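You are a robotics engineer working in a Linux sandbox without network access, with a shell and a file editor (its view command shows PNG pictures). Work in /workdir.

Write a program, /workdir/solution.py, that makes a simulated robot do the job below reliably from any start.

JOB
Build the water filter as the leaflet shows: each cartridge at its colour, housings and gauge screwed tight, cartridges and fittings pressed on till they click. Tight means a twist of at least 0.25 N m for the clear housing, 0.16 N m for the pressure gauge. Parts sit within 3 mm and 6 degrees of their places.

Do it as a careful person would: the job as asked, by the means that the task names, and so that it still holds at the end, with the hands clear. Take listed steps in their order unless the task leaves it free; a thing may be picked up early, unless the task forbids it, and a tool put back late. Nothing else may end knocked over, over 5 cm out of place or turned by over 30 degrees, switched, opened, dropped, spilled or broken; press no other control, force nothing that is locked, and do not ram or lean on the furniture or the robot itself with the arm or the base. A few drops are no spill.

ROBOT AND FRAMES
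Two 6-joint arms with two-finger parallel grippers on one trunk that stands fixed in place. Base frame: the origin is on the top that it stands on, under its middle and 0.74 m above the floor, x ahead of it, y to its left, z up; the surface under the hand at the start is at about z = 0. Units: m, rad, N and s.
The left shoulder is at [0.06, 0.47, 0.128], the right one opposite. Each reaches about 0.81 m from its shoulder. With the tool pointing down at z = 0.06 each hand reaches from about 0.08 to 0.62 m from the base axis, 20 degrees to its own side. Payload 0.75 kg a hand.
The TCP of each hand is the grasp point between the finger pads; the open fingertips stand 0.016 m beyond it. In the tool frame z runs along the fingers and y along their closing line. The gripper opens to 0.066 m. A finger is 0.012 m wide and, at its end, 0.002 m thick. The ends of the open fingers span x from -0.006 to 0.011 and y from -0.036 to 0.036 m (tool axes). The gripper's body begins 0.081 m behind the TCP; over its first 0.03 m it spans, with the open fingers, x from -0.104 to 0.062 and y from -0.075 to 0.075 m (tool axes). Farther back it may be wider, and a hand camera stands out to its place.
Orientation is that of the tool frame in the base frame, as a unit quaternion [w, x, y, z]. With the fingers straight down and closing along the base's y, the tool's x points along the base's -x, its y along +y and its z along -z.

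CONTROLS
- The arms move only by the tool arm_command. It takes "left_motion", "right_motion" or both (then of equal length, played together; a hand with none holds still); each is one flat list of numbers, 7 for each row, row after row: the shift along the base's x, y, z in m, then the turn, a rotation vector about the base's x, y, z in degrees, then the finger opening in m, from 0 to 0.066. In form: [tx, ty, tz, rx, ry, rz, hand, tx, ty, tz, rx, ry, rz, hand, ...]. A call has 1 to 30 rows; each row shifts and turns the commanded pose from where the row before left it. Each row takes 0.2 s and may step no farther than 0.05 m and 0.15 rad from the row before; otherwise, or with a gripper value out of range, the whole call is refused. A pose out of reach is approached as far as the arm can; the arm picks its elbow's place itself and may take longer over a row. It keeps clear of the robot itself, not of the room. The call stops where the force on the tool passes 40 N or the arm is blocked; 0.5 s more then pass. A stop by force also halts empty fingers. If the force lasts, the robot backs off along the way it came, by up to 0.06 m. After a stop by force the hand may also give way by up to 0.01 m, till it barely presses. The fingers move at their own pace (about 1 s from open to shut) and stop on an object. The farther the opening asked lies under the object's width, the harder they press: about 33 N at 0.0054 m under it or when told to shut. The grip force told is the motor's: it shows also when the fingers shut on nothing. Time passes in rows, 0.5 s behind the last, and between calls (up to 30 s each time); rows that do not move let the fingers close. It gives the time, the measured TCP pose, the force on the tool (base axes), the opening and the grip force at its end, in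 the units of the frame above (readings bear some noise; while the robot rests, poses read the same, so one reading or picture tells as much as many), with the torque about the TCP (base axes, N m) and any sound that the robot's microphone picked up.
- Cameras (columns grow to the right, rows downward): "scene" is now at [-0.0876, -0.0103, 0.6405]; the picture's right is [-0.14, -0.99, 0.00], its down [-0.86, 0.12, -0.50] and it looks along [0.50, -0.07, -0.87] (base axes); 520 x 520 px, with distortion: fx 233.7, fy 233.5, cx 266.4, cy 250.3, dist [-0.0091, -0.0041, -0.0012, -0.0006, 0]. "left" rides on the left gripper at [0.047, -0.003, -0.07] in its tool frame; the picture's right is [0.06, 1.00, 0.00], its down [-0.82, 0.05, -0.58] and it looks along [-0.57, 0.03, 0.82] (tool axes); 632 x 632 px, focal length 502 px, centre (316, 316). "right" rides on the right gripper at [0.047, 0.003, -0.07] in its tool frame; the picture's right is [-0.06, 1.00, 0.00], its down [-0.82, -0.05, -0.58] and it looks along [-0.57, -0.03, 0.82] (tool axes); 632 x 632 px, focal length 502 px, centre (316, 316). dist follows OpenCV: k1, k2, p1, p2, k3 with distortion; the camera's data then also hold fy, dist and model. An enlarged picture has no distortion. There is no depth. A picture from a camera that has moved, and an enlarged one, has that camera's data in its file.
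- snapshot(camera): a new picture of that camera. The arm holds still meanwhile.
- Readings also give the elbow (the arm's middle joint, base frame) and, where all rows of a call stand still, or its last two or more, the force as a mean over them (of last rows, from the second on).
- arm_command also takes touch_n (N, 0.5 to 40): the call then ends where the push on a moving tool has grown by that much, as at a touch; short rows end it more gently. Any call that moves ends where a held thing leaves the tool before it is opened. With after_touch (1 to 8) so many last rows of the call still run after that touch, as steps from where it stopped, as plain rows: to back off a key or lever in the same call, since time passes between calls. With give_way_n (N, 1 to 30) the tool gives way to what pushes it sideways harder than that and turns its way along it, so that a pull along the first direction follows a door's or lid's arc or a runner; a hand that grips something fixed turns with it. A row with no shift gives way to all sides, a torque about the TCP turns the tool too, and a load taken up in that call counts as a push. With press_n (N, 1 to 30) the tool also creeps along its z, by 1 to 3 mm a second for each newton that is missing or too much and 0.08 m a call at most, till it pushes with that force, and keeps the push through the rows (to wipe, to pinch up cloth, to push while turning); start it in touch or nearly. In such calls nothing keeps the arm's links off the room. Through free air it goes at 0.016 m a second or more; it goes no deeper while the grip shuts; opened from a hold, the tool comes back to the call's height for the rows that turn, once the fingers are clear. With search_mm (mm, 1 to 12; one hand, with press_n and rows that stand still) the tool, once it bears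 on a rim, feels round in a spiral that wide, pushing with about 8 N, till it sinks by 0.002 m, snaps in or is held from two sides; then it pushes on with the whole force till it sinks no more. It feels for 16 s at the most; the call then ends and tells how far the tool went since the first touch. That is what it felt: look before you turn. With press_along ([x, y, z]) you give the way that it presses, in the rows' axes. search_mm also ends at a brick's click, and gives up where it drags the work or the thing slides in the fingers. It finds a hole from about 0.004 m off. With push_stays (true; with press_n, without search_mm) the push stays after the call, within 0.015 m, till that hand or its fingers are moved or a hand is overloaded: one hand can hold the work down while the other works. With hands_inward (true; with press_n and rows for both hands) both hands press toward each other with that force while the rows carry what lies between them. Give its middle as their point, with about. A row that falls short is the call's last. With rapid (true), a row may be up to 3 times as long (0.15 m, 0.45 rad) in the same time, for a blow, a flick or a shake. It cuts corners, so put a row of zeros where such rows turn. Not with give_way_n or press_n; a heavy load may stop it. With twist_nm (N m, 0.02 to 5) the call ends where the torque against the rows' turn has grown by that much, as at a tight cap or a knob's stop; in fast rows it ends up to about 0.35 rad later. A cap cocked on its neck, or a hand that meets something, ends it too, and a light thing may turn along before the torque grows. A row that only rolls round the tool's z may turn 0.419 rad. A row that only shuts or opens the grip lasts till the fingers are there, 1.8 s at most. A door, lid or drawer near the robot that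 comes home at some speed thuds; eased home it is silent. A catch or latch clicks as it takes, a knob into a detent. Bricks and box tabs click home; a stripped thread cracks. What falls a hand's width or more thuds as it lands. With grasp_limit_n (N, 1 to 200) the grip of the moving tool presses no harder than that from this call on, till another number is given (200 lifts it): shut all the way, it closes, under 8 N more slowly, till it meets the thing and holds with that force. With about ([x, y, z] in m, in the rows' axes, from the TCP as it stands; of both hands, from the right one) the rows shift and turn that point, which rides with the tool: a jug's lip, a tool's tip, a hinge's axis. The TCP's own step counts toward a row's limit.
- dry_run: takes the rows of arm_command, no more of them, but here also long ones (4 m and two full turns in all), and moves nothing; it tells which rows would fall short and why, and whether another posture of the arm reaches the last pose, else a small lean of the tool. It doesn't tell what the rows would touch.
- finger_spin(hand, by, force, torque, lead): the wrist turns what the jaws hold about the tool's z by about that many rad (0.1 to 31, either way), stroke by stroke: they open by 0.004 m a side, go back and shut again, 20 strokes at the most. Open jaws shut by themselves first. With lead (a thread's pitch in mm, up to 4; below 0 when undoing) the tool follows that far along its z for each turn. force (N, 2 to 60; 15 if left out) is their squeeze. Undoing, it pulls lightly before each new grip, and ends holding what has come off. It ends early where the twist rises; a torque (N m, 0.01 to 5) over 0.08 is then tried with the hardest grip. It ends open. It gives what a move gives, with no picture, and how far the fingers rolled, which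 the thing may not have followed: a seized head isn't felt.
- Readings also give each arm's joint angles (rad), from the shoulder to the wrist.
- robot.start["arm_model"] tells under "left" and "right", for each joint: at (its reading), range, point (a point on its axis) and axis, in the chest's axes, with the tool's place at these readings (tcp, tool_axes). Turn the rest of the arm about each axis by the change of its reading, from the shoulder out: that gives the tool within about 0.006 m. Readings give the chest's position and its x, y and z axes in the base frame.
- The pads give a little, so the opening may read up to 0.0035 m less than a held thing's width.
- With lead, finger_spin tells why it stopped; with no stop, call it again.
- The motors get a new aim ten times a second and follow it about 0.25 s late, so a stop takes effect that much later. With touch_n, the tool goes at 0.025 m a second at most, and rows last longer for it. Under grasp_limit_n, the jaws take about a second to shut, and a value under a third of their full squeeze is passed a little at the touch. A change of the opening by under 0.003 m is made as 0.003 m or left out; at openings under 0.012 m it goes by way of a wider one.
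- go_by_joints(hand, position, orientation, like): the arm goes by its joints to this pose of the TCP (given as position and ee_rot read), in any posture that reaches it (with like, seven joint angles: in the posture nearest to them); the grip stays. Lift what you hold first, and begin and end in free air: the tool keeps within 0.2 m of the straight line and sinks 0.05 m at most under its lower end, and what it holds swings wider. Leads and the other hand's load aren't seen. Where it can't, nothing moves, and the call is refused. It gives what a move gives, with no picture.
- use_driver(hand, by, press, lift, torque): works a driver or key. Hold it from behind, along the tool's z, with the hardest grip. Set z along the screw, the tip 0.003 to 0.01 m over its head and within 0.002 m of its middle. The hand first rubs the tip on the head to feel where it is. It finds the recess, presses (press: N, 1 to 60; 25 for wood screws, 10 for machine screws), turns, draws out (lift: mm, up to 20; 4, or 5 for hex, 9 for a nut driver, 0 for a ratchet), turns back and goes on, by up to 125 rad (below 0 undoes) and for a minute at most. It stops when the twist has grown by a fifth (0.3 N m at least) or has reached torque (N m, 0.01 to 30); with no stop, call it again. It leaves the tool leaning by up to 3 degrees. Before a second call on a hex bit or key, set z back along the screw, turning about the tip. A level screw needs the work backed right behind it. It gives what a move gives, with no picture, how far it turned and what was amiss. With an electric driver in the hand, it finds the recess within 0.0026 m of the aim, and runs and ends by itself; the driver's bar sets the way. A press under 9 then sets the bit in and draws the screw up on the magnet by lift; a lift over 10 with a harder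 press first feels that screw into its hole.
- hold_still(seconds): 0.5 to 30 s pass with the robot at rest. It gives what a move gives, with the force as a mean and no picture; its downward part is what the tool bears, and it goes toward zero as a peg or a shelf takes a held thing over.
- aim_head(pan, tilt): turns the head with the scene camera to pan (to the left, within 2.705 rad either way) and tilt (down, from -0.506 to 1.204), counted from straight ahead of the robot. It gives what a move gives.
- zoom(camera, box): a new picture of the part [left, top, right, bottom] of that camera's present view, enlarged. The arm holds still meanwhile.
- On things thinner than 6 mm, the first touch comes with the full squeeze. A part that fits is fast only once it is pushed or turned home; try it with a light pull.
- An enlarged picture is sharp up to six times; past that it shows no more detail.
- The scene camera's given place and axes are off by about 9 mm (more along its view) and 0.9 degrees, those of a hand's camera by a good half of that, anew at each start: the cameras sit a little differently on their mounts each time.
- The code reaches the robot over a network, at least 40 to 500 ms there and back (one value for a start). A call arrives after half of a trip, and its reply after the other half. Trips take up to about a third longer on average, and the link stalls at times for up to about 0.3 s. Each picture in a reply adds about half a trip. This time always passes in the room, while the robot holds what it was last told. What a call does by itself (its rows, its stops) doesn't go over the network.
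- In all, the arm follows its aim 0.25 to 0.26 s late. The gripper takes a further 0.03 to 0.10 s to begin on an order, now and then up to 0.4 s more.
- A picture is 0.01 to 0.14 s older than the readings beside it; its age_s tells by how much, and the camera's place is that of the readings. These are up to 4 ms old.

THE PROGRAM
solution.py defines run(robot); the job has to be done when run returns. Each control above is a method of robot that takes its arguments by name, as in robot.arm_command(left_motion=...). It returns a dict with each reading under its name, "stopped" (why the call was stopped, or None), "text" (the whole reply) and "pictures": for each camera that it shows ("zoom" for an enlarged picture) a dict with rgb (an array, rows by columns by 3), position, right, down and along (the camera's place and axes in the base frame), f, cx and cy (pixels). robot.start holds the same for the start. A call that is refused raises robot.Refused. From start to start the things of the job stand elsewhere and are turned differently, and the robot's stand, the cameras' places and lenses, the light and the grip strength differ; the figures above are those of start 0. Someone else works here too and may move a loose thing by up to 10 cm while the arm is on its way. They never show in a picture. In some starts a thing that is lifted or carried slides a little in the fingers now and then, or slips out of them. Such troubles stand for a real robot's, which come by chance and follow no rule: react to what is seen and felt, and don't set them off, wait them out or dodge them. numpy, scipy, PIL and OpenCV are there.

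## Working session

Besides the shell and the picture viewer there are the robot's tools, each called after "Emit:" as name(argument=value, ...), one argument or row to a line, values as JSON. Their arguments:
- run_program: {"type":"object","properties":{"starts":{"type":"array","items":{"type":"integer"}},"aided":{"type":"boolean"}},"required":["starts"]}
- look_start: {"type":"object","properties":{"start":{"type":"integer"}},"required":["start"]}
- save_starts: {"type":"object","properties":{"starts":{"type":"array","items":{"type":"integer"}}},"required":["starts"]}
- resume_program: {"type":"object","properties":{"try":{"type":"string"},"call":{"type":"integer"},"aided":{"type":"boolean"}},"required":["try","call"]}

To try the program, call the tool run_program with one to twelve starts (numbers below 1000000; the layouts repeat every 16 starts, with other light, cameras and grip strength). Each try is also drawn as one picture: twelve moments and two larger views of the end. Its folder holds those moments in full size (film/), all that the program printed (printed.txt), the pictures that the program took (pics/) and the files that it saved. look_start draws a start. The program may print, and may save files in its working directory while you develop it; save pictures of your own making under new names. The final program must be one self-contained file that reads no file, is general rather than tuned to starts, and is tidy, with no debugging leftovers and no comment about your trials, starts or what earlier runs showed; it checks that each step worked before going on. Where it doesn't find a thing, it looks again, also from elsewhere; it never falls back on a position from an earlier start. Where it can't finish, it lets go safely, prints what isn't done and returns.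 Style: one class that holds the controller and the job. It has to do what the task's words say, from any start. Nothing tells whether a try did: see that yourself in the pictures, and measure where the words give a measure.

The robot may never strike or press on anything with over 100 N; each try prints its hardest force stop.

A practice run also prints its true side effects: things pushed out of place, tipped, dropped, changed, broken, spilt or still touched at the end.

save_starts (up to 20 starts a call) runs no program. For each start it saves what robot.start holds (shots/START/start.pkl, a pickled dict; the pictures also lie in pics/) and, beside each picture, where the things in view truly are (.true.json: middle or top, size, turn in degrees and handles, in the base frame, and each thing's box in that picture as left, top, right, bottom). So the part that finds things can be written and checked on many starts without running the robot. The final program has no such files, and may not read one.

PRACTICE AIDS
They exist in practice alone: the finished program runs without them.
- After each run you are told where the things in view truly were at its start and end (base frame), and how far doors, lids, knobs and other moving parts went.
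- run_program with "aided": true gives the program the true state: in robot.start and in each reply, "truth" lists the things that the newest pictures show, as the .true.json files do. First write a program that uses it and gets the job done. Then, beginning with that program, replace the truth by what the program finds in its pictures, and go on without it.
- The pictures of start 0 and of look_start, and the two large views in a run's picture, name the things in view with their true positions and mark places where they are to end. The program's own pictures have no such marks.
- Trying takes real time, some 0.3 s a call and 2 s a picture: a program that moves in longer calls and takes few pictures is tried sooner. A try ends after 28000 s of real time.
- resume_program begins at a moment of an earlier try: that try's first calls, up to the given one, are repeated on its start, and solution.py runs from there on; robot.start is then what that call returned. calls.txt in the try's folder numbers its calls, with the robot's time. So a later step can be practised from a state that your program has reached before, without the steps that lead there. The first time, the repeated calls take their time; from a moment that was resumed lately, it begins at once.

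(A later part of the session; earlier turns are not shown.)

Emit:
run_program(
  starts=[210,211,212,213,214,215,216,217,218,220],
  aided=false,
)

```text
start 210: the program ran to its end; ended at 1659 s after 811 calls; force stops 0; side effects: none; picture: runs/046_start210/film.png
truly, at the start (base frame, m): red seal ring middle [0.449, -0.014, 0.015], turned -78.0 degrees; red seal ring middle [0.464, -0.084, 0.015], turned -78.0 degrees; red seal ring middle [0.479, -0.155, 0.015], turned -78.0 degrees; white cartridge middle [0.213, 0.296, 0.044], turned 139.0 degrees; clear housing middle [0.116, -0.274, 0.064], turned 18.0 degrees; black cartridge middle [0.095, 0.18, 0.044], turned -46.0 degrees; clear housing middle [0.295, -0.295, 0.064], turned -19.0 degrees; green cartridge middle [0.31, 0.26, 0.044], turned -154.0 degrees; clear housing middle [0.438, -0.252, 0.064], turned 136.0 degrees; inlet elbow middle [0.394, 0.263, 0.018], turned 179.0 degrees; blue knob middle [0.375, -0.394, 0.014], turned 100.0 degrees; swan neck spout middle [0.085, -0.098, 0.07], turned 148.0 degrees; yellow month wheel middle [0.132, 0.044, 0.007], turned 42.0 degrees; pressure gauge middle [0.422, 0.429, 0.017], turned -165.0 degrees; filter base middle [0.315, 0.0, 0.035], turned -90.0 degrees; ring rest middle [0.464, -0.084, 0.006], turned -78.0 degrees
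truly, at the end (base frame, m): red seal ring middle [0.333, 0.084, 0.036], turned -119.0 degrees; red seal ring middle [0.333, -0.08, 0.036], turned -71.0 degrees; red seal ring middle [0.333, 0.002, 0.036], turned -33.0 degrees; white cartridge middle [0.333, 0.085, 0.097], turned 126.0 degrees; clear housing middle [0.333, -0.079, 0.103], turned 168.0 degrees; black cartridge middle [0.333, 0.003, 0.097], turned -14.0 degrees; clear housing middle [0.333, 0.003, 0.103], turned 176.0 degrees; green cartridge middle [0.333, -0.079, 0.097], turned -176.0 degrees; clear housing middle [0.333, 0.085, 0.103], turned 6.0 degrees; inlet elbow middle [0.347, 0.168, 0.051], turned -88.0 degrees; blue knob middle [0.276, -0.15, 0.047], turned 141.0 degrees; swan neck spout middle [0.349, -0.181, 0.104], turned -89.0 degrees; yellow month wheel middle [0.267, 0.002, 0.04], turned -13.0 degrees; pressure gauge middle [0.274, 0.154, 0.05], turned 140.0 degrees; foot gasket middle [0.215, -0.56, 0.014], turned -90.0 degrees; foot flange middle [0.305, -0.58, 0.006], turned -90.0 degrees
elbow: the elbow is not where it was
The filter is built.
cpu 272 457 MB

start 211: the program ran to its end; ended at 1688 s after 849 calls; force stops 0; side effects: none; picture: runs/046_start211/film.png
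truly, at the start (base frame, m): red seal ring middle [0.481, 0.057, 0.015], turned -75.0 degrees; red seal ring middle [0.5, -0.013, 0.015], turned -75.0 degrees; red seal ring middle [0.519, -0.082, 0.015], turned -75.0 degrees; white cartridge middle [0.353, 0.248, 0.044], turned -25.0 degrees; clear housing middle [0.223, -0.364, 0.064], turned 161.0 degrees; black cartridge middle [0.19, 0.16, 0.044], turned -118.0 degrees; clear housing middle [0.256, -0.252, 0.064], turned -148.0 degrees; green cartridge middle [0.435, 0.226, 0.044], turned -99.0 degrees; clear housing middle [0.501, -0.202, 0.064], turned -30.0 degrees; inlet elbow middle [0.247, 0.423, 0.018], turned 104.0 degrees; blue knob middle [0.118, 0.036, 0.014], turned 105.0 degrees; swan neck spout middle [0.112, -0.166, 0.07], turned 138.0 degrees; yellow month wheel middle [0.177, 0.234, 0.007], turned 157.0 degrees; pressure gauge middle [0.283, 0.326, 0.017], turned 55.0 degrees; scrap tray middle [0.405, -0.64, 0.011], turned -90.0 degrees; valve cartridge middle [0.305, -0.67, 0.03], turned -90.0 degrees
truly, at the end (base frame, m): red seal ring middle [0.334, 0.0, 0.036], turned -174.0 degrees; red seal ring middle [0.334, 0.081, 0.036], turned -57.0 degrees; red seal ring middle [0.333, -0.083, 0.036], turned -94.0 degrees; white cartridge middle [0.334, 0.081, 0.097], turned -36.0 degrees; clear housing middle [0.334, -0.083, 0.103], turned 7.0 degrees; black cartridge middle [0.334, -0.001, 0.097], turned -119.0 degrees; clear housing middle [0.334, 0.081, 0.103], turned 61.0 degrees; green cartridge middle [0.334, -0.082, 0.097], turned -152.0 degrees; clear housing middle [0.334, -0.001, 0.103], turned 176.0 degrees; inlet elbow middle [0.349, 0.165, 0.051], turned -90.0 degrees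; blue knob middle [0.276, -0.152, 0.047], turned 96.0 degrees; swan neck spout middle [0.348, -0.184, 0.104], turned -91.0 degrees; yellow month wheel middle [0.268, 0.0, 0.04], turned -169.0 degrees; pressure gauge middle [0.276, 0.152, 0.05], turned 42.0 degrees; foot gasket middle [0.215, -0.56, 0.014], turned -90.0 degrees; slip ring middle [0.215, -0.63, 0.016], turned -90.0 degrees
gauge: the gauge is not where it was
ring: the fingers did not get round the ring
ring: the ring is not in the fingers
The filter is built.
cpu 268 462 MB

start 212: the program ran to its end; ended at 1670 s after 818 calls; force stops 0; side effects: none; picture: runs/046_start212/film.png
truly, at the start (base frame, m): red seal ring middle [0.54, -0.013, 0.015], turned -93.0 degrees; red seal ring middle [0.536, -0.085, 0.015], turned -93.0 degrees; red seal ring middle [0.531, -0.157, 0.015], turned -93.0 degrees; white cartridge middle [0.332, 0.273, 0.044], turned -148.0 degrees; clear housing middle [0.207, -0.241, 0.064], turned -25.0 degrees; black cartridge middle [0.256, 0.207, 0.044], turned -44.0 degrees; clear housing middle [0.26, -0.343, 0.064], turned -61.0 degrees; green cartridge middle [0.445, 0.196, 0.044], turned 124.0 degrees; clear housing middle [0.498, -0.248, 0.064], turned -87.0 degrees; inlet elbow middle [0.207, 0.397, 0.018], turned -48.0 degrees; blue knob middle [0.425, -0.465, 0.014], turned -32.0 degrees; swan neck spout middle [0.393, -0.311, 0.07], turned 117.0 degrees; yellow month wheel middle [0.185, 0.296, 0.007], turned -155.0 degrees; pressure gauge middle [0.48, 0.384, 0.017], turned -107.0 degrees; foot flange middle [0.355, -0.63, 0.006], turned -90.0 degrees; valve cartridge middle [0.355, -0.72, 0.03], turned -90.0 degrees
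truly, at the end (base frame, m): red seal ring middle [0.385, -0.133, 0.036], turned -78.0 degrees; red seal ring middle [0.384, -0.05, 0.036], turned -55.0 degrees; red seal ring middle [0.384, 0.032, 0.036], turned -47.0 degrees; white cartridge middle [0.385, 0.032, 0.097], turned -160.0 degrees; clear housing middle [0.384, -0.132, 0.103], turned 141.0 degrees; black cartridge middle [0.384, -0.05, 0.097], turned -90.0 degrees; clear housing middle [0.385, 0.032, 0.103], turned 134.0 degrees; green cartridge middle [0.384, -0.132, 0.097], turned 63.0 degrees; clear housing middle [0.384, -0.05, 0.103], turned 107.0 degrees; inlet elbow middle [0.4, 0.115, 0.051], turned -90.0 degrees; blue knob middle [0.326, -0.202, 0.047], turned -6.0 degrees; swan neck spout middle [0.399, -0.234, 0.104], turned -89.0 degrees; yellow month wheel middle [0.318, -0.05, 0.04], turned -145.0 degrees; pressure gauge middle [0.327, 0.102, 0.05], turned -156.0 degrees; foot gasket middle [0.265, -0.61, 0.014], turned -90.0 degrees; slip ring middle [0.265, -0.68, 0.016], turned -90.0 degrees
elbow: the elbow is not where it was
The filter is built.
cpu 303 461 MB

start 213: the program ran to its end; ended at 1704 s after 804 calls; force stops 0; side effects: none; picture: runs/046_start213/film.png
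truly, at the start (base frame, m): red seal ring middle [0.491, -0.039, 0.015], turned -97.0 degrees; red seal ring middle [0.482, -0.11, 0.015], turned -97.0 degrees; red seal ring middle [0.474, -0.182, 0.015], turned -97.0 degrees; white cartridge middle [0.282, 0.247, 0.044], turned -64.0 degrees; clear housing middle [0.168, -0.224, 0.064], turned 137.0 degrees; black cartridge middle [0.148, 0.065, 0.044], turned 117.0 degrees; clear housing middle [0.145, -0.328, 0.064], turned -67.0 degrees; green cartridge middle [0.388, 0.203, 0.044], turned -13.0 degrees; clear housing middle [0.296, -0.302, 0.064], turned 119.0 degrees; inlet elbow middle [0.285, 0.336, 0.018], turned 44.0 degrees; blue knob middle [0.348, -0.445, 0.014], turned 109.0 degrees; swan neck spout middle [0.55, -0.307, 0.07], turned -6.0 degrees; yellow month wheel middle [0.165, 0.281, 0.007], turned -91.0 degrees; pressure gauge middle [0.425, 0.392, 0.017], turned -137.0 degrees; filter base middle [0.315, -0.05, 0.035], turned -90.0 degrees; ring rest middle [0.482, -0.11, 0.006], turned -97.0 degrees
truly, at the end (base frame, m): red seal ring middle [0.333, -0.132, 0.036], turned -60.0 degrees; red seal ring middle [0.332, 0.032, 0.036], turned -26.0 degrees; red seal ring middle [0.332, -0.05, 0.036], turned -80.0 degrees; white cartridge middle [0.332, 0.032, 0.098], turned -83.0 degrees; clear housing middle [0.332, -0.049, 0.103], turned -52.0 degrees; black cartridge middle [0.332, -0.05, 0.098], turned 87.0 degrees; clear housing middle [0.332, -0.131, 0.103], turned 102.0 degrees; green cartridge middle [0.332, -0.131, 0.097], turned -75.0 degrees; clear housing middle [0.332, 0.033, 0.103], turned -59.0 degrees; inlet elbow middle [0.347, 0.116, 0.051], turned -91.0 degrees; blue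 knob middle [0.275, -0.202, 0.047], turned 172.0 degrees; swan neck spout middle [0.348, -0.233, 0.104], turned -89.0 degrees; yellow month wheel middle [0.266, -0.05, 0.04], turned -102.0 degrees; pressure gauge middle [0.274, 0.102, 0.05], turned 171.0 degrees; foot gasket middle [0.215, -0.61, 0.014], turned -90.0 degrees; foot flange middle [0.305, -0.63, 0.006], turned -90.0 degrees
wheel: the wheel is not where it was
The filter is built.
cpu 254 457 MB

start 214: the program ran to its end; ended at 1564 s after 763 calls; force stops 0; side effects: none; picture: runs/046_start214/film.png
truly, at the start (base frame, m): red seal ring middle [0.431, 0.017, 0.015], turned -105.0 degrees; red seal ring middle [0.412, -0.053, 0.015], turned -105.0 degrees; red seal ring middle [0.394, -0.123, 0.015], turned -105.0 degrees; white cartridge middle [0.299, 0.266, 0.044], turned -119.0 degrees; clear housing middle [0.039, -0.102, 0.064], turned -45.0 degrees; black cartridge middle [0.089, 0.335, 0.044], turned 94.0 degrees; clear housing middle [0.176, -0.282, 0.064], turned -113.0 degrees; green cartridge middle [0.393, 0.15, 0.044], turned -103.0 degrees; clear housing middle [0.371, -0.254, 0.064], turned 32.0 degrees; inlet elbow middle [0.087, 0.207, 0.018], turned 96.0 degrees; blue knob middle [0.212, -0.464, 0.014], turned -13.0 degrees; swan neck spout middle [0.485, -0.295, 0.07], turned -150.0 degrees; yellow month wheel middle [0.185, 0.424, 0.007], turned -115.0 degrees; pressure gauge middle [0.314, 0.341, 0.017], turned -64.0 degrees; scrap tray middle [0.355, -0.64, 0.011], turned -90.0 degrees; foot flange middle [0.255, -0.58, 0.006], turned -90.0 degrees
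truly, at the end (base frame, m): red seal ring middle [0.286, 0.081, 0.036], turned -52.0 degrees; red seal ring middle [0.285, -0.083, 0.036], turned -102.0 degrees; red seal ring middle [0.284, -0.001, 0.036], turned -88.0 degrees; white cartridge middle [0.285, 0.081, 0.097], turned -139.0 degrees; clear housing middle [0.285, 0.081, 0.103], turned 162.0 degrees; black cartridge middle [0.285, -0.001, 0.097], turned 19.0 degrees; clear housing middle [0.285, -0.083, 0.103], turned 59.0 degrees; green cartridge middle [0.285, -0.083, 0.097], turned -121.0 degrees; clear housing middle [0.285, -0.001, 0.103], turned -127.0 degrees; inlet elbow middle [0.3, 0.165, 0.051], turned -90.0 degrees; blue knob middle [0.226, -0.153, 0.047], turned 42.0 degrees; swan neck spout middle [0.299, -0.185, 0.104], turned -90.0 degrees; yellow month wheel middle [0.219, -0.001, 0.04], turned -126.0 degrees; pressure gauge middle [0.227, 0.151, 0.05], turned -54.0 degrees; foot gasket middle [0.165, -0.56, 0.014], turned -90.0 degrees; foot flange middle [0.255, -0.58, 0.006], turned -90.0 degrees
The filter is built.
cpu 262 455 MB

start 215: the program ran to its end; ended at 1654 s after 811 calls; force stops 0; side effects: none; picture: runs/046_start215/film.png
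truly, at the start (base frame, m): red seal ring middle [0.482, 0.043, 0.015], turned -90.0 degrees; red seal ring middle [0.482, -0.029, 0.015], turned -90.0 degrees; red seal ring middle [0.482, -0.101, 0.015], turned -90.0 degrees; white cartridge middle [0.386, 0.256, 0.044], turned 96.0 degrees; clear housing middle [0.067, -0.17, 0.064], turned -167.0 degrees; black cartridge middle [0.194, 0.232, 0.044], turned 80.0 degrees; clear housing middle [0.282, -0.254, 0.064], turned -178.0 degrees; green cartridge middle [0.447, 0.228, 0.044], turned -76.0 degrees; clear housing middle [0.571, -0.271, 0.064], turned 163.0 degrees; inlet elbow middle [0.196, -0.065, 0.018], turned -77.0 degrees; blue knob middle [0.276, -0.377, 0.014], turned -57.0 degrees; swan neck spout middle [0.18, -0.258, 0.07], turned 66.0 degrees; yellow month wheel middle [0.31, 0.304, 0.007], turned 106.0 degrees; pressure gauge middle [0.452, 0.368, 0.017], turned -48.0 degrees; filter base middle [0.365, 0.0, 0.035], turned -90.0 degrees; ring rest middle [0.482, -0.029, 0.006], turned -90.0 degrees
truly, at the end (base frame, m): red seal ring middle [0.385, 0.081, 0.036], turned -129.0 degrees; red seal ring middle [0.384, -0.082, 0.036], turned -56.0 degrees; red seal ring middle [0.385, 0.0, 0.036], turned -127.0 degrees; white cartridge middle [0.385, 0.082, 0.097], turned 85.0 degrees; clear housing middle [0.385, 0.0, 0.103], turned 39.0 degrees; black cartridge middle [0.385, 0.0, 0.097], turned 89.0 degrees; clear housing middle [0.385, 0.082, 0.103], turned 62.0 degrees; green cartridge middle [0.385, -0.082, 0.097], turned -98.0 degrees; clear housing middle [0.385, -0.082, 0.103], turned -126.0 degrees; inlet elbow middle [0.4, 0.165, 0.051], turned -90.0 degrees; blue knob middle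 [0.327, -0.152, 0.047], turned -40.0 degrees; swan neck spout middle [0.4, -0.184, 0.104], turned -89.0 degrees; yellow month wheel middle [0.319, 0.0, 0.04], turned 115.0 degrees; pressure gauge middle [0.327, 0.152, 0.05], turned -81.0 degrees; foot gasket middle [0.265, -0.56, 0.014], turned -90.0 degrees; slip ring middle [0.265, -0.63, 0.016], turned -90.0 degrees
The filter is built.
cpu 275 462 MB

start 216: the program ran to its end; ended at 2203 s after 980 calls; force stops 0; side effects: none; picture: runs/046_start216/film.png
truly, at the start (base frame, m): red seal ring middle [0.489, 0.043, 0.015], turned -89.0 degrees; red seal ring middle [0.491, -0.029, 0.015], turned -89.0 degrees; red seal ring middle [0.493, -0.101, 0.015], turned -89.0 degrees; white cartridge middle [0.295, 0.228, 0.044], turned -104.0 degrees; clear housing middle [0.171, -0.351, 0.064], turned -7.0 degrees; black cartridge middle [0.147, 0.099, 0.044], turned 134.0 degrees; clear housing middle [0.309, -0.286, 0.064], turned -81.0 degrees; green cartridge middle [0.372, 0.279, 0.044], turned -161.0 degrees; clear housing middle [0.396, -0.286, 0.064], turned -94.0 degrees; inlet elbow middle [0.231, 0.198, 0.018], turned 12.0 degrees; blue knob middle [0.252, -0.125, 0.014], turned 103.0 degrees; swan neck spout middle [0.329, -0.421, 0.07], turned -170.0 degrees; yellow month wheel middle [0.48, 0.451, 0.007], turned -94.0 degrees; pressure gauge middle [0.413, 0.352, 0.017], turned 85.0 degrees; filter base middle [0.365, 0.0, 0.035], turned -90.0 degrees; ring rest middle [0.491, -0.029, 0.006], turned -89.0 degrees
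truly, at the end (base frame, m): red seal ring middle [0.381, 0.084, 0.036], turned -117.0 degrees; red seal ring middle [0.381, -0.08, 0.036], turned 146.0 degrees; red seal ring middle [0.381, 0.002, 0.036], turned -93.0 degrees; white cartridge middle [0.38, 0.084, 0.097], turned -105.0 degrees; clear housing middle [0.38, 0.084, 0.103], turned -169.0 degrees; black cartridge middle [0.381, 0.002, 0.097], turned 158.0 degrees; clear housing middle [0.381, -0.08, 0.103], turned 98.0 degrees; green cartridge middle [0.381, -0.08, 0.097], turned 124.0 degrees; clear housing middle [0.381, 0.002, 0.103], turned 109.0 degrees; inlet elbow middle [0.395, 0.168, 0.051], turned -89.0 degrees; blue knob middle [0.324, -0.15, 0.047], turned 139.0 degrees; swan neck spout middle [0.396, -0.181, 0.104], turned -92.0 degrees; yellow month wheel middle [0.315, 0.002, 0.04], turned -130.0 degrees; pressure gauge middle [0.322, 0.154, 0.05], turned 20.0 degrees; foot gasket middle [0.265, -0.56, 0.014], turned -90.0 degrees; slip ring middle [0.265, -0.63, 0.016], turned -90.0 degrees
ring: the ring is not in the fingers
spout: the spout does not go onto its seat
The filter is built.
cpu 374 469 MB

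start 217: the program ran to its end; ended at 1702 s after 796 calls; force stops 0; side effects: none; picture: runs/046_start217/film.png
truly, at the start (base frame, m): red seal ring middle [0.486, 0.029, 0.015], turned -89.0 degrees; red seal ring middle [0.487, -0.043, 0.015], turned -89.0 degrees; red seal ring middle [0.488, -0.115, 0.015], turned -89.0 degrees; white cartridge middle [0.342, 0.193, 0.044], turned 75.0 degrees; clear housing middle [0.114, -0.312, 0.064], turned 28.0 degrees; black cartridge middle [0.121, 0.038, 0.044], turned 140.0 degrees; clear housing middle [0.235, -0.257, 0.064], turned 157.0 degrees; green cartridge middle [0.415, 0.29, 0.044], turned 49.0 degrees; clear housing middle [0.397, -0.314, 0.064], turned 159.0 degrees; inlet elbow middle [0.176, 0.322, 0.018], turned 107.0 degrees; blue knob middle [0.221, -0.052, 0.014], turned 113.0 degrees; swan neck spout middle [0.632, -0.164, 0.07], turned -23.0 degrees; yellow month wheel middle [0.245, 0.048, 0.007], turned -1.0 degrees; pressure gauge middle [0.344, 0.331, 0.017], turned 131.0 degrees; filter base middle [0.365, -0.05, 0.035], turned -90.0 degrees; ring rest middle [0.487, -0.043, 0.006], turned -89.0 degrees
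truly, at the end (base frame, m): red seal ring middle [0.383, -0.128, 0.036], turned 104.0 degrees; red seal ring middle [0.384, -0.047, 0.036], turned -56.0 degrees; red seal ring middle [0.385, 0.036, 0.036], turned -46.0 degrees; white cartridge middle [0.385, 0.036, 0.097], turned 67.0 degrees; clear housing middle [0.384, -0.128, 0.103], turned 123.0 degrees; black cartridge middle [0.384, -0.046, 0.097], turned 116.0 degrees; clear housing middle [0.385, 0.036, 0.103], turned 9.0 degrees; green cartridge middle [0.384, -0.128, 0.097], turned -25.0 degrees; clear housing middle [0.384, -0.046, 0.103], turned 6.0 degrees; inlet elbow middle [0.4, 0.12, 0.051], turned -89.0 degrees; blue knob middle [0.325, -0.198, 0.047], turned 92.0 degrees; swan neck spout middle [0.398, -0.23, 0.104], turned -91.0 degrees; yellow month wheel middle [0.318, -0.046, 0.04], turned -26.0 degrees; pressure gauge middle [0.328, 0.106, 0.05], turned 93.0 degrees; foot gasket middle [0.265, -0.61, 0.014], turned -90.0 degrees; slip ring middle [0.265, -0.68, 0.016], turned -90.0 degrees
The filter is built.
cpu 288 466 MB

start 218: the program ran to its end; ended at 1594 s after 769 calls; force stops 0; side effects: none; picture: runs/046_start218/film.png
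truly, at the start (base frame, m): red seal ring middle [0.449, 0.039, 0.015], turned -91.0 degrees; red seal ring middle [0.448, -0.033, 0.015], turned -91.0 degrees; red seal ring middle [0.447, -0.105, 0.015], turned -91.0 degrees; white cartridge middle [0.214, 0.275, 0.044], turned 139.0 degrees; clear housing middle [0.176, -0.162, 0.064], turned 84.0 degrees; black cartridge middle [0.077, 0.156, 0.044], turned 178.0 degrees; clear housing middle [0.246, -0.26, 0.064], turned -87.0 degrees; green cartridge middle [0.404, 0.271, 0.044], turned -146.0 degrees; clear housing middle [0.535, -0.191, 0.064], turned 59.0 degrees; inlet elbow middle [0.427, 0.19, 0.018], turned -95.0 degrees; blue knob middle [0.366, -0.294, 0.014], turned -75.0 degrees; swan neck spout middle [0.259, -0.398, 0.07], turned 123.0 degrees; yellow month wheel middle [0.142, 0.113, 0.007], turned 175.0 degrees; pressure gauge middle [0.379, 0.474, 0.017], turned 121.0 degrees; filter base middle [0.315, 0.0, 0.035], turned -90.0 degrees; ring rest middle [0.448, -0.033, 0.006], turned -91.0 degrees
truly, at the end (base frame, m): red seal ring middle [0.332, 0.085, 0.036], turned -64.0 degrees; red seal ring middle [0.333, -0.078, 0.036], turned -147.0 degrees; red seal ring middle [0.333, 0.003, 0.036], turned -67.0 degrees; white cartridge middle [0.332, 0.085, 0.097], turned 127.0 degrees; clear housing middle [0.333, -0.079, 0.103], turned -114.0 degrees; black cartridge middle [0.333, 0.003, 0.098], turned -152.0 degrees; clear housing middle [0.332, 0.085, 0.103], turned 112.0 degrees; green cartridge middle [0.333, -0.079, 0.097], turned -177.0 degrees; clear housing middle [0.332, 0.003, 0.103], turned -94.0 degrees; inlet elbow middle [0.346, 0.169, 0.051], turned -89.0 degrees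; blue knob middle [0.276, -0.149, 0.047], turned -40.0 degrees; swan neck spout middle [0.349, -0.181, 0.104], turned -90.0 degrees; yellow month wheel middle [0.266, 0.002, 0.04], turned -139.0 degrees; pressure gauge middle [0.273, 0.154, 0.05], turned 59.0 degrees; foot gasket middle [0.215, -0.56, 0.014], turned -90.0 degrees; foot flange middle [0.305, -0.58, 0.006], turned -90.0 degrees
The filter is built.
cpu 251 462 MB

start 220: the program ran to its end; ended at 1922 s after 822 calls; force stops 0; side effects: none; picture: runs/046_start220/film.png
truly, at the start (base frame, m): red seal ring middle [0.526, -0.011, 0.015], turned -93.0 degrees; red seal ring middle [0.523, -0.083, 0.015], turned -93.0 degrees; red seal ring middle [0.519, -0.155, 0.015], turned -93.0 degrees; white cartridge middle [0.357, 0.257, 0.044], turned -96.0 degrees; clear housing middle [0.229, -0.266, 0.064], turned 130.0 degrees; black cartridge middle [0.15, 0.136, 0.044], turned 47.0 degrees; clear housing middle [0.342, -0.303, 0.064], turned -97.0 degrees; green cartridge middle [0.391, 0.194, 0.044], turned -81.0 degrees; clear housing middle [0.553, -0.323, 0.064], turned 13.0 degrees; inlet elbow middle [0.151, 0.305, 0.018], turned -141.0 degrees; blue knob middle [0.318, -0.422, 0.014], turned -120.0 degrees; swan neck spout middle [0.32, -0.509, 0.07], turned -67.0 degrees; yellow month wheel middle [0.363, 0.311, 0.007], turned 11.0 degrees; pressure gauge middle [0.355, 0.397, 0.017], turned 89.0 degrees; valve cartridge middle [0.355, -0.72, 0.03], turned -90.0 degrees; foot flange middle [0.355, -0.63, 0.006], turned -90.0 degrees
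truly, at the end (base frame, m): red seal ring middle [0.383, -0.13, 0.036], turned 122.0 degrees; red seal ring middle [0.382, -0.049, 0.036], turned -54.0 degrees; red seal ring middle [0.382, 0.033, 0.036], turned -48.0 degrees; white cartridge middle [0.383, 0.034, 0.097], turned 176.0 degrees; clear housing middle [0.383, 0.033, 0.103], turned 13.0 degrees; black cartridge middle [0.383, -0.048, 0.098], turned 32.0 degrees; clear housing middle [0.383, -0.131, 0.103], turned 96.0 degrees; green cartridge middle [0.383, -0.131, 0.097], turned -147.0 degrees; clear housing middle [0.383, -0.049, 0.103], turned -133.0 degrees; inlet elbow middle [0.397, 0.117, 0.051], turned -88.0 degrees; blue knob middle [0.325, -0.201, 0.047], turned 165.0 degrees; swan neck spout middle [0.398, -0.232, 0.104], turned -90.0 degrees; yellow month wheel middle [0.317, -0.049, 0.04], turned 53.0 degrees; pressure gauge middle [0.324, 0.103, 0.05], turned 48.0 degrees; foot gasket middle [0.265, -0.61, 0.014], turned -90.0 degrees; slip ring middle [0.265, -0.68, 0.016], turned -90.0 degrees
The filter is built.
cpu 276 460 MB
```

```bash
cd /workdir; cat dev/ts.sh; for r in runs/046_*; do echo $r $(grep -c . $r/trace.txt) "tighten:" $(grep tighten $r/trace.txt | awk '{printf "%s/%s ", $3,$4}'); done; cat dev/t98.py | head -50; ls runs/046_start216
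```

```text
#!/bin/bash
# compact trace: ts.sh run [from] [to]
awk -v a=${2:-0} -v b=${3:-99999} '$1>=a && $1<=b' runs/$1/trace.txt | sed -E 's/^[0-9]+ +(settle|base_in|locate|check_hold|inspect|arm_|fing|survey|plan|follow_base|tighten)/\1/; s/\|row 5[^|]*//; s/the (left|right) went: /went/; s/check_hold/hold/; s/follow_base /F/; s/row [0-9]+ \((left|right) hand\): //; s/; the commanded.*//; s/settle /s/; s/base_in /B/; s/locate /loc /; s/survey missing \[\].*//; s/lean/L/; s/arm_ //; s/fing fingers //; s/stopped: the twist at the wrist rose to the torque asked for/TIGHT/; s/heard: //; s/ cpu[0-9]+//; s/ err/ /; s/ seat$//' | tr '\n' ' ' | sed -E 's/([0-9]+ == )/\n\1/g; s/  +/ /g'; echo
runs/046_start210 261 tighten: True/0.43 True/0.53 True/0.61 True/0.63
runs/046_start211 280 tighten: False/0.30 True/0.52 True/0.69 True/0.63 True/0.52
runs/046_start212 266 tighten: False/0.32 True/0.41 True/0.67 True/0.54 True/0.65
runs/046_start213 256 tighten: False/0.30 True/0.56 True/0.63 True/0.65 True/0.64
runs/046_start214 245 tighten: True/0.36 True/0.53 True/0.65 True/0.63
runs/046_start215 262 tighten: False/0.33 True/0.39 True/0.61 True/0.59 True/0.50
runs/046_start216 308 tighten: False/0.33 True/0.36 False/0.08 True/0.65 True/0.58 True/0.62
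runs/046_start217 266 tighten: True/0.39 True/0.58 True/0.52 True/0.60
runs/046_start218 246 tighten: True/0.54 True/0.56 True/0.60 True/0.63
runs/046_start220 264 tighten: True/0.41 True/0.61 True/0.64 True/0.66
from lib import *
rows=[]
for p in sorted(glob.glob('/workdir/runs/04[013]_*/trace.txt')+glob.glob('/workdir/runs/03[79]_*/trace.txt')):
    run=p.split('/')[-2];txt=open(p).read()
    for blk in re.split(r'\n(?=\d+ == )',txt):
        if not re.match(r'\d+ == ring',blk): continue
        S=re.findall(r'(\d+)   settle \[(.*?)\]',blk);I=re.findall(r'(\d+)   inspect rel\[(.*?)\].*?lean(\d+)',blk);P=re.search(r'plan (\w+) ring.*tilt(\d+)',blk)
        if not I or len(S)<2: continue
        rows.append((run,P and (P.group(1)[0],int(P.group(2))),int(S[-1][0]),[np.array(s[1].split(),float) for s in S],np.array(I[0][1].split(),float),int(I[0][2]),int(I[0][0])))
pickle.dump(rows,open('rings.pkl','wb'))
pl=[r for r in rows if r[1]];st=[r for r in rows if not r[1]]
print(len(pl),'placed; askew',np.mean([r[5]>4 for r in pl]).round(2),'| strokes',len(st),'ok',np.mean([r[5]<=4 for r in st]).round(2))
for t in (0,8,16,24,32):
    x=[r for r in pl if r[1][1]==t]
    if x: print('tilt',t,len(x),'askew',np.mean([r[5]>4 for r in x]).round(2))
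for lo,hi in((-9,.5),(.5,1.2),(1.2,2),(2,2.8),(2.8,9)):
    x=[r for r in pl if lo<=r[3][-1][2]<hi];print('zerr',lo,hi,len(x),np.mean([r[5]>4 for r in x]).round(2))
for lo,hi in((0,.4),(.4,.7),(.7,1),(1,1.4),(1.4,9)):
    x=[r for r in pl if lo<=norm(r[3][-1][:2])<hi];print('xyerr',lo,hi,len(x),np.mean([r[5]>4 for r in x]).round(2))
print(sorted(r[5] for r in pl if r[5]>4))
for a,b in zip(rows,rows[1:]):
    if not b[1] and a[0]==b[0]: print(a[0][1:3],a[0][-3:],b[2],'L%d'%a[5],'->',b[5],'z%.0f'%b[3][-1][2],end=' | ')
backdrops.pkl
calls.txt
events.pkl
film
film.png
log.pkl
pics
printed.txt
solution.py
states.pkl
trace.txt
```

View /workdir/runs/046_start216/film.png

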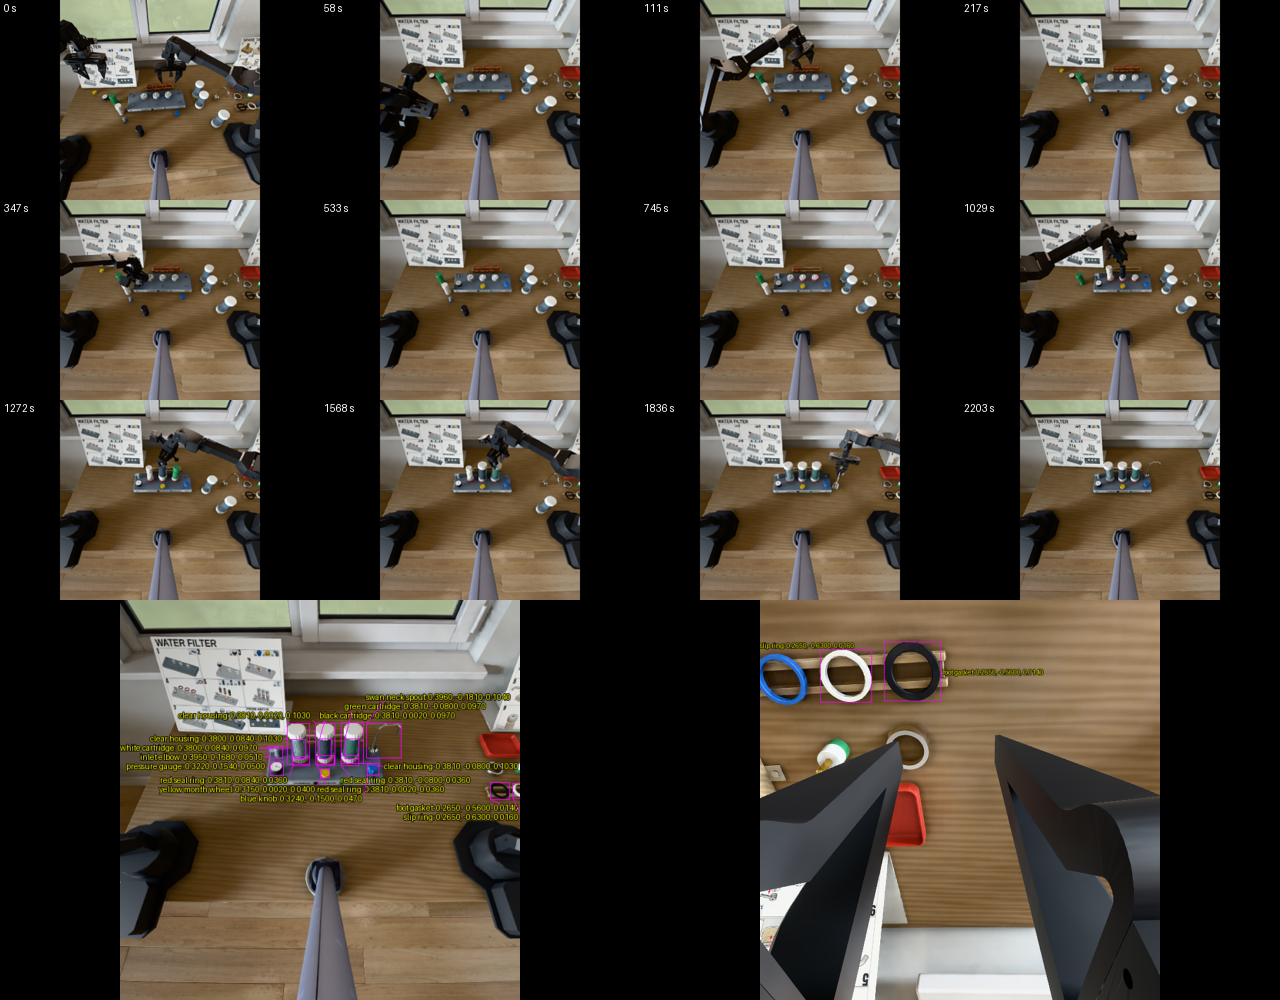

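```bash
cd /workdir; sed -i "s#glob.glob('/workdir/runs/04\[013\]_\*/trace.txt')+glob.glob('/workdir/runs/03\[79\]_\*/trace.txt')#glob.glob('/workdir/runs/046_*/trace.txt')#" dev/t98.py; cd dev; python t98.py; cd ..; echo; dev/ts.sh 046_start216 | grep -E "== (ring|spout|housing)"
```

```text
30 placed; askew 0.43 | strokes 13 ok 1.0
tilt 0 13 askew 0.46
tilt 8 13 askew 0.54
tilt 16 3 askew 0.0
tilt 24 1 askew 0.0
zerr -9 0.5 20 0.4
zerr 0.5 1.2 8 0.5
zerr 1.2 2 1 1.0
zerr 2 2.8 0 nan
zerr 2.8 9 1 0.0
xyerr 0 0.4 13 0.31
xyerr 0.4 0.7 5 0.4
xyerr 0.7 1 5 1.0
xyerr 1 1.4 7 0.29
xyerr 1.4 9 0 nan
[9, 10, 12, 12, 13, 13, 13, 13, 14, 14, 14, 16, 21]
46 210 346 L16 -> 0 z1 | 46 211 330 L13 -> 0 z-1 | 46 211 396 L12 -> 0 z0 | 46 213 341 L21 -> 0 z-1 | 46 213 389 L14 -> 0 z-0 | 46 214 339 L13 -> 0 z-0 | 46 214 382 L14 -> 0 z-1 | 46 215 359 L10 -> 0 z2 | 46 215 399 L12 -> 0 z2 | 46 216 353 L9 -> 0 z-1 | 46 217 328 L14 -> 0 z-1 | 46 218 313 L13 -> 0 z2 | 46 220 344 L13 -> 0 z-1 | 
277 == ring t617 F[-0.8 0.3 0.0] q0.73 plan right ring at [ 0.502 -0.103] tilt0 c3.3 loc at[492.8 -101.8 15.9] L0 q0.84 s[0.4 -0.4 -1.1] hold at[384.2 2.0 99.0] L1 w0.0056 q0.93 B[-1.0 -0.2 0.1] q0.78 s[0.6 -0.2 -0.9] s[0.1 1.0 -0.6] B[-1.0 0.1 -0.0] q0.83 inspect rel[-0.1 -0.2 0.0] at[384.1 0.2 36.3] L0 q0.83 
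307 == ring t668 F[-0.9 0.3 0.0] q0.74 plan right ring at [ 0.5 -0.03] tilt8 c4.0 loc at[491.4 -29.8 15.9] L0 q0.83 s[0.1 -0.5 0.8] hold at[384.2 -79.0 110.8] L7 w0.0044 q0.93 hold at[384.2 -84.6 94.3] L1 w0.0044 q0.94 B[-0.4 0.2 0.2] q0.45 s[0.7 0.8 0.4] s[0.5 0.5 -1.1] B[-0.5 -0.1 0.0] q0.63 inspect rel[-0.3 -0.4 11.0] at[384.6 -81.5 47.3] L9 q0.63 
345 == ring t737 F[-0.9 0.3 0.0] q0.74 s[0.5 1.4 1.2] s[-0.2 -1.0 -1.1] B[-0.8 0.2 -0.1] q0.74 inspect rel[-0.4 -0.3 0.1] at[384.2 -81.9 36.4] L0 q0.74 
357 == ring t766 F[-1.0 0.3 0.0] q0.75 plan left ring at [0.5 0.042] tilt8 c3.4 loc at[489.6 41.8 15.8] L0 q0.86 s[0.1 -0.2 2.1] 374 SETBACK the ring is not in the fingers 
377 == ring t801 F[-1.0 0.3 0.0] q0.75 384 examine [0.5 0.04] ring ['ring at[489.4 42.1 15.5] L0'] plan left ring at [0.496 0.041] tilt8 c3.4 loc at[489.6 42.0 16.2] L0 q0.86 s[-0.5 -0.5 -0.1] hold at[380.9 87.7 94.9] L1 w0.0056 q0.88 B[-0.9 0.6 0.3] q0.47 s[-0.2 0.1 -0.1] s[-0.5 0.9 -0.2] B[-1.1 0.3 0.3] q0.82 inspect rel[0.2 -0.3 0.2] at[383.9 82.1 36.5] L0 q0.82 
573 == housing t1201 F[-1.2 0.4 0.0] q0.78 plan right housing at [ 0.405 -0.287] tilt24 c2.3 loc at[395.8 -286.4 65.0] L0 q0.57 s[0.1 -0.5 -0.1] hold at[377.0 -4.4 221.1] L0 w0.0540 q0.34 B[-0.7 -0.6 -0.1] q0.81 s[-0.0 0.3 4.2] s[-1.7 -2.1 -0.3] s[-0.4 0.3 1.5] B[-0.7 -1.0 0.2] q0.80 inspect rel[0.4 0.8 6.8] at[384.1 1.2 109.8] L0 q0.55 
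617 == housing t1282 F[-1.5 -0.2 0.0] q0.77 loc at[383.4 -0.3 111.0] L0 q0.60 s[-0.2 -0.1 0.2] left hand out of reach, approached as far as the arm can: row 1 (row 1: the arm is stretched; s tighten False 0.08 the torque grew by the amount asked tighten True 0.65 B[-3.1 1.5 0.2] q0.60 inspect rel[-0.1 0.1 0.4] at[383.3 -0.1 103.4] L0 q0.59 
670 == housing t1404 F[-3.2 1.8 0.0] q0.75 plan right housing at [ 0.315 -0.287] tilt8 c0.3 loc at[308.4 -286.1 65.1] L0 q0.63 s[-0.6 0.2 0.3] hold at[382.0 -77.7 207.2] L2 w0.0536 q0.51 B[-3.0 1.1 0.1] q0.77 s[0.1 0.1 -0.9] s[0.7 -0.6 0.6] s[-0.7 0.6 0.3] B[-3.5 0.6 -0.1] q0.78 inspect rel[0.2 -0.0 7.8] at[382.2 -80.1 110.8] L0 q0.61 
700 == housing t1466 F[-3.7 1.1 0.0] q0.74 loc at[381.9 -81.1 111.5] L0 q0.62 s[-0.2 -0.7 -0.1] the torque grew by the amount asked tighten True 0.58 B[-3.4 0.7 0.2] q0.79 inspect rel[-0.1 0.1 1.0] at[381.1 -80.8 104.0] L0 q0.65 
742 == housing t1573 F[-3.9 1.0 0.0] q0.73 plan right housing at [ 0.177 -0.352] tilt0 c3.3 relay[0.18 0.04] L0>0 t0 loc at[170.5 -350.6 65.5] L0 q0.62 s[-0.3 0.5 0.2] hold at[181.8 38.9 65.2] L2 w0.0540 q0.62 s[-0.2 0.5 0.1] 
764 == housing t1630 F[-3.9 1.0 0.0] q0.72 plan left housing at [0.18 0.043] tilt8 c0.3 loc at[171.6 42.3 64.3] L0 q0.63 s[-0.1 0.4 0.1] hold at[374.5 92.2 209.6] L1 w0.0536 q0.58 B[-3.5 0.8 0.0] q0.77 s[0.3 0.5 0.3] s[-1.3 -0.7 0.8] s[0.4 -0.4 0.6] B[-4.2 1.5 0.3] q0.76 inspect rel[-0.2 0.1 7.7] at[381.0 83.0 110.7] L0 q0.54 
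798 == housing t1696 F[-4.5 1.7 0.0] q0.71 loc at[380.4 83.6 111.3] L0 q0.58 s[0.4 0.1 1.2] the torque grew by the amount asked tighten True 0.62 B[-4.4 1.4 0.2] q0.76 inspect rel[0.0 -0.2 0.3] at[380.2 83.7 103.3] L0 q0.54 
835 == spout t1795 F[-4.6 1.9 0.0] q0.69 plan right spout at [ 0.361 -0.418] tilt45 c15.1 relay[ 0.22 -0. ] L0>0 t45 loc at[328.7 -416.7 69.8] L0 q0.57 s[-0.5 0.3 0.1] hold at[221.9 21.5 83.9] L1 w0.0080 q0.31 s[-0.4 -0.8 -0.8] 
861 == spout t1858 F[-4.6 1.9 0.0] q0.69 plan right spout at [0.221 0.001] tilt0 c1.4 loc at[218.5 26.9 70.4] L0 q0.56 s[0.3 -0.3 -1.1] hold at[393.3 -185.8 132.1] L0 w0.0080 q0.48 B[-4.0 2.2 0.7] q0.60 s[0.8 -0.3 0.6] hold at[399.8 -178.4 117.7] L1 w0.0080 q0.57 went[0.0004, -0.0001, -0.0017] hold at[399.8 -179.8 114.2] L0 w0.0080 q0.60 hold at[398.7 -179.5 137.4] L1 w0.0080 q0.43 B[-4.3 2.2 0.8] q0.61 s[0.4 0.3 1.0] hold at[400.2 -178.9 116.5] L2 w0.0080 q0.61 went[0.0019, -0.0088, -0.0009] hold at[402.3 -184.8 114.9] L2 w0.0080 q0.32 hold at[395.9 -180.1 133.9] L1 w0.0080 q0.36 B[-4.1 2.1 1.0] q0.62 s[1.2 0.1 -0.5] hold at[400.3 -180.7 117.0] L4 w0.0080 q0.42 went[0.0046, -0.0105, -0.0019] hold at[403.3 -192.1 111.5] L10 w0.0080 q0.53 929 SETBACK the spout does not go onto its s[1.4 0.7 -0.7] 
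940 == spout t2057 F[-4.6 1.9 0.0] q0.69 947 examine [-0.03 -0.33] spout [] 952 examine [0.23 0.02] ['spout at[212.3 27.8 70.0] L0'] plan right spout at [0.219 0.001] tilt0 c1.4 loc at[213.4 27.6 70.3] L0 q0.71 s[-0.3 -0.7 -0.4] hold at[392.7 -184.6 131.7] L1 w0.0080 q0.52 B[-4.1 2.2 1.0] q0.60 s[-0.0 -0.7 0.4] hold at[397.1 -179.9 107.0] L1 w0.0080 q0.50 snap B[-4.1 2.1 0.9] q0.58 inspect rel[0.0 -0.4 -0.4] at[394.6 -181.5 102.7] L0 yaw-2.5 q0.65 
numpy/_core/fromnumeric.py:3860: RuntimeWarning: Mean of empty slice.
  return _methods._mean(a, axis=axis, dtype=dtype,
numpy/_core/_methods.py:144: RuntimeWarning: invalid value encountered in scalar divide
  ret = ret.dtype.type(ret / rcount)
```

```bash
cd /workdir; dev/ts.sh 046_start211 | grep -E "== (ring)"; echo; dev/ts.sh 046_start220 | grep -E "== (ring|spout)"
```

```text
280 == ring t558 F[-0.2 0.1 0.0] q0.80 plan left ring at [0.485 0.065] tilt0 c3.3 loc at[480.6 56.9 16.2] L0 q0.86 s[0.8 -0.9 5.3] 292 SETBACK the fingers did not get round the ring 
292 == ring t583 F[-0.2 0.1 0.0] q0.80 plan left ring at [0.481 0.065] tilt0 c3.3 loc at[480.3 55.6 16.3] L0 q0.92 s[-0.1 -0.3 -0.4] hold at[332.8 0.0 93.8] L1 w0.0058 q0.97 B[-0.4 -0.4 0.7] q0.81 s[0.5 0.3 -1.1] s[0.8 -1.0 0.3] B[-0.5 -0.2 0.5] q0.76 inspect rel[-0.1 0.4 12.4] at[334.8 -0.1 48.6] L13 q0.76 
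320 == ring t628 F[-0.2 0.1 0.0] q0.80 s[0.8 0.4 -0.7] s[-0.7 1.1 -1.0] B[-0.6 -0.5 0.9] q0.87 inspect rel[-0.0 0.3 -0.0] at[334.8 0.4 36.3] L0 q0.87 
334 == ring t655 F[-0.2 0.2 0.0] q0.81 plan right ring at [ 0.525 -0.073] tilt8 c3.5 loc at[519.1 -82.1 16.4] L0 q0.85 s[-1.4 0.4 -0.0] 350 SETBACK the ring is not in the fingers 
353 == ring t687 F[-0.2 0.2 0.0] q0.81 361 examine [ 0.52 -0.07] ring ['ring at[515.7 -82.6 15.9] L0'] plan right ring at [ 0.518 -0.074] tilt8 c3.4 loc at[516.0 -82.4 16.0] L0 q0.88 s[-0.3 0.1 0.4] hold at[335.2 -78.5 102.7] L1 w0.0059 q0.94 B[-0.4 0.2 0.7] q0.71 s[-0.7 0.1 0.7] s[0.7 0.6 0.6] B[-0.6 0.0 0.7] q0.81 inspect rel[-0.1 -0.4 12.5] at[335.2 -81.8 48.7] L12 q0.81 
387 == ring t742 F[-0.2 0.2 0.0] q0.81 s[-0.1 0.4 0.3] s[0.5 -0.3 0.3] B[-0.5 0.1 1.0] q0.77 inspect rel[-0.4 -0.4 -0.1] at[334.5 -82.2 36.2] L0 q0.77 
400 == ring t770 F[-0.3 0.1 0.0] q0.82 plan right ring at [ 0.505 -0.005] tilt16 c4.4 loc at[499.3 -12.5 16.3] L0 q0.86 s[1.1 0.3 0.0] hold at[335.8 79.0 95.5] L2 w0.0051 q0.96 B[-0.9 0.4 -0.1] q0.87 s[-0.2 -0.2 -0.6] s[0.1 0.1 0.0] B[-0.3 0.6 -0.8] q0.80 inspect rel[-0.3 -0.6 0.2] at[334.4 81.5 36.5] L0 q0.80 

282 == ring t677 F[-2.1 1.5 0.0] q0.79 plan right ring at [ 0.53 -0.14] tilt8 c3.5 loc at[519.3 -154.9 15.7] L0 q0.84 s[-0.8 0.6 0.4] hold at[380.9 33.1 104.1] L1 w0.0059 q0.94 B[-1.3 1.7 -0.2] q0.81 s[0.5 0.3 -0.8] s[-0.1 0.1 -0.9] B[-1.3 1.4 0.0] q0.85 inspect rel[-0.3 -0.2 -0.3] at[382.1 33.4 36.0] L0 q0.85 
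306 == ring t724 F[-2.1 1.4 0.0] q0.80 plan right ring at [ 0.532 -0.067] tilt8 c3.4 loc at[522.2 -83.0 15.6] L0 q0.83 s[0.7 -0.1 0.8] hold at[385.7 -45.6 93.0] L1 w0.0057 q0.93 B[-1.8 1.5 -0.4] q0.77 s[0.6 0.3 -1.0] s[0.6 -0.4 0.2] B[-2.0 0.5 0.2] q0.77 inspect rel[0.1 0.5 11.8] at[383.6 -48.3 48.0] L13 q0.77 
336 == ring t781 F[-2.1 1.4 0.0] q0.80 s[-0.2 0.0 0.6] s[-0.4 0.3 -1.1] B[-1.9 1.4 0.3] q0.82 inspect rel[-0.4 -0.4 -0.2] at[382.5 -48.8 36.1] L0 q0.82 
348 == ring t808 F[-2.2 1.4 0.0] q0.81 plan right ring at [0.535 0.005] tilt16 c4.9 loc at[526.8 -11.1 15.5] L0 q0.85 s[-0.7 -1.2 0.4] hold at[381.8 -130.0 107.2] L2 w0.0054 q0.96 B[-1.9 1.4 -0.0] q0.54 s[0.0 -0.9 -1.4] s[0.9 -0.6 1.1] B[-1.9 1.4 0.2] q0.77 inspect rel[-0.4 0.4 -0.1] at[383.0 -130.1 36.2] L0 q0.77 
787 == spout t1835 F[-2.6 1.0 0.0] q0.75 plan right spout at [ 0.319 -0.471] tilt0 c1.5 loc at[320.0 -507.9 70.3] L0 q0.65 s[-0.6 -0.3 -0.1] hold at[398.3 -230.5 127.3] L0 w0.0081 q0.37 B[-1.4 1.5 0.6] q0.55 s[0.5 0.4 -0.3] hold at[398.7 -232.2 104.8] L1 w0.0081 q0.48 snap B[-1.6 1.4 0.3] q0.54 inspect rel[0.0 -0.0 -0.5] at[397.4 -232.4 102.6] L0 yaw-1.4 q0.64 
```

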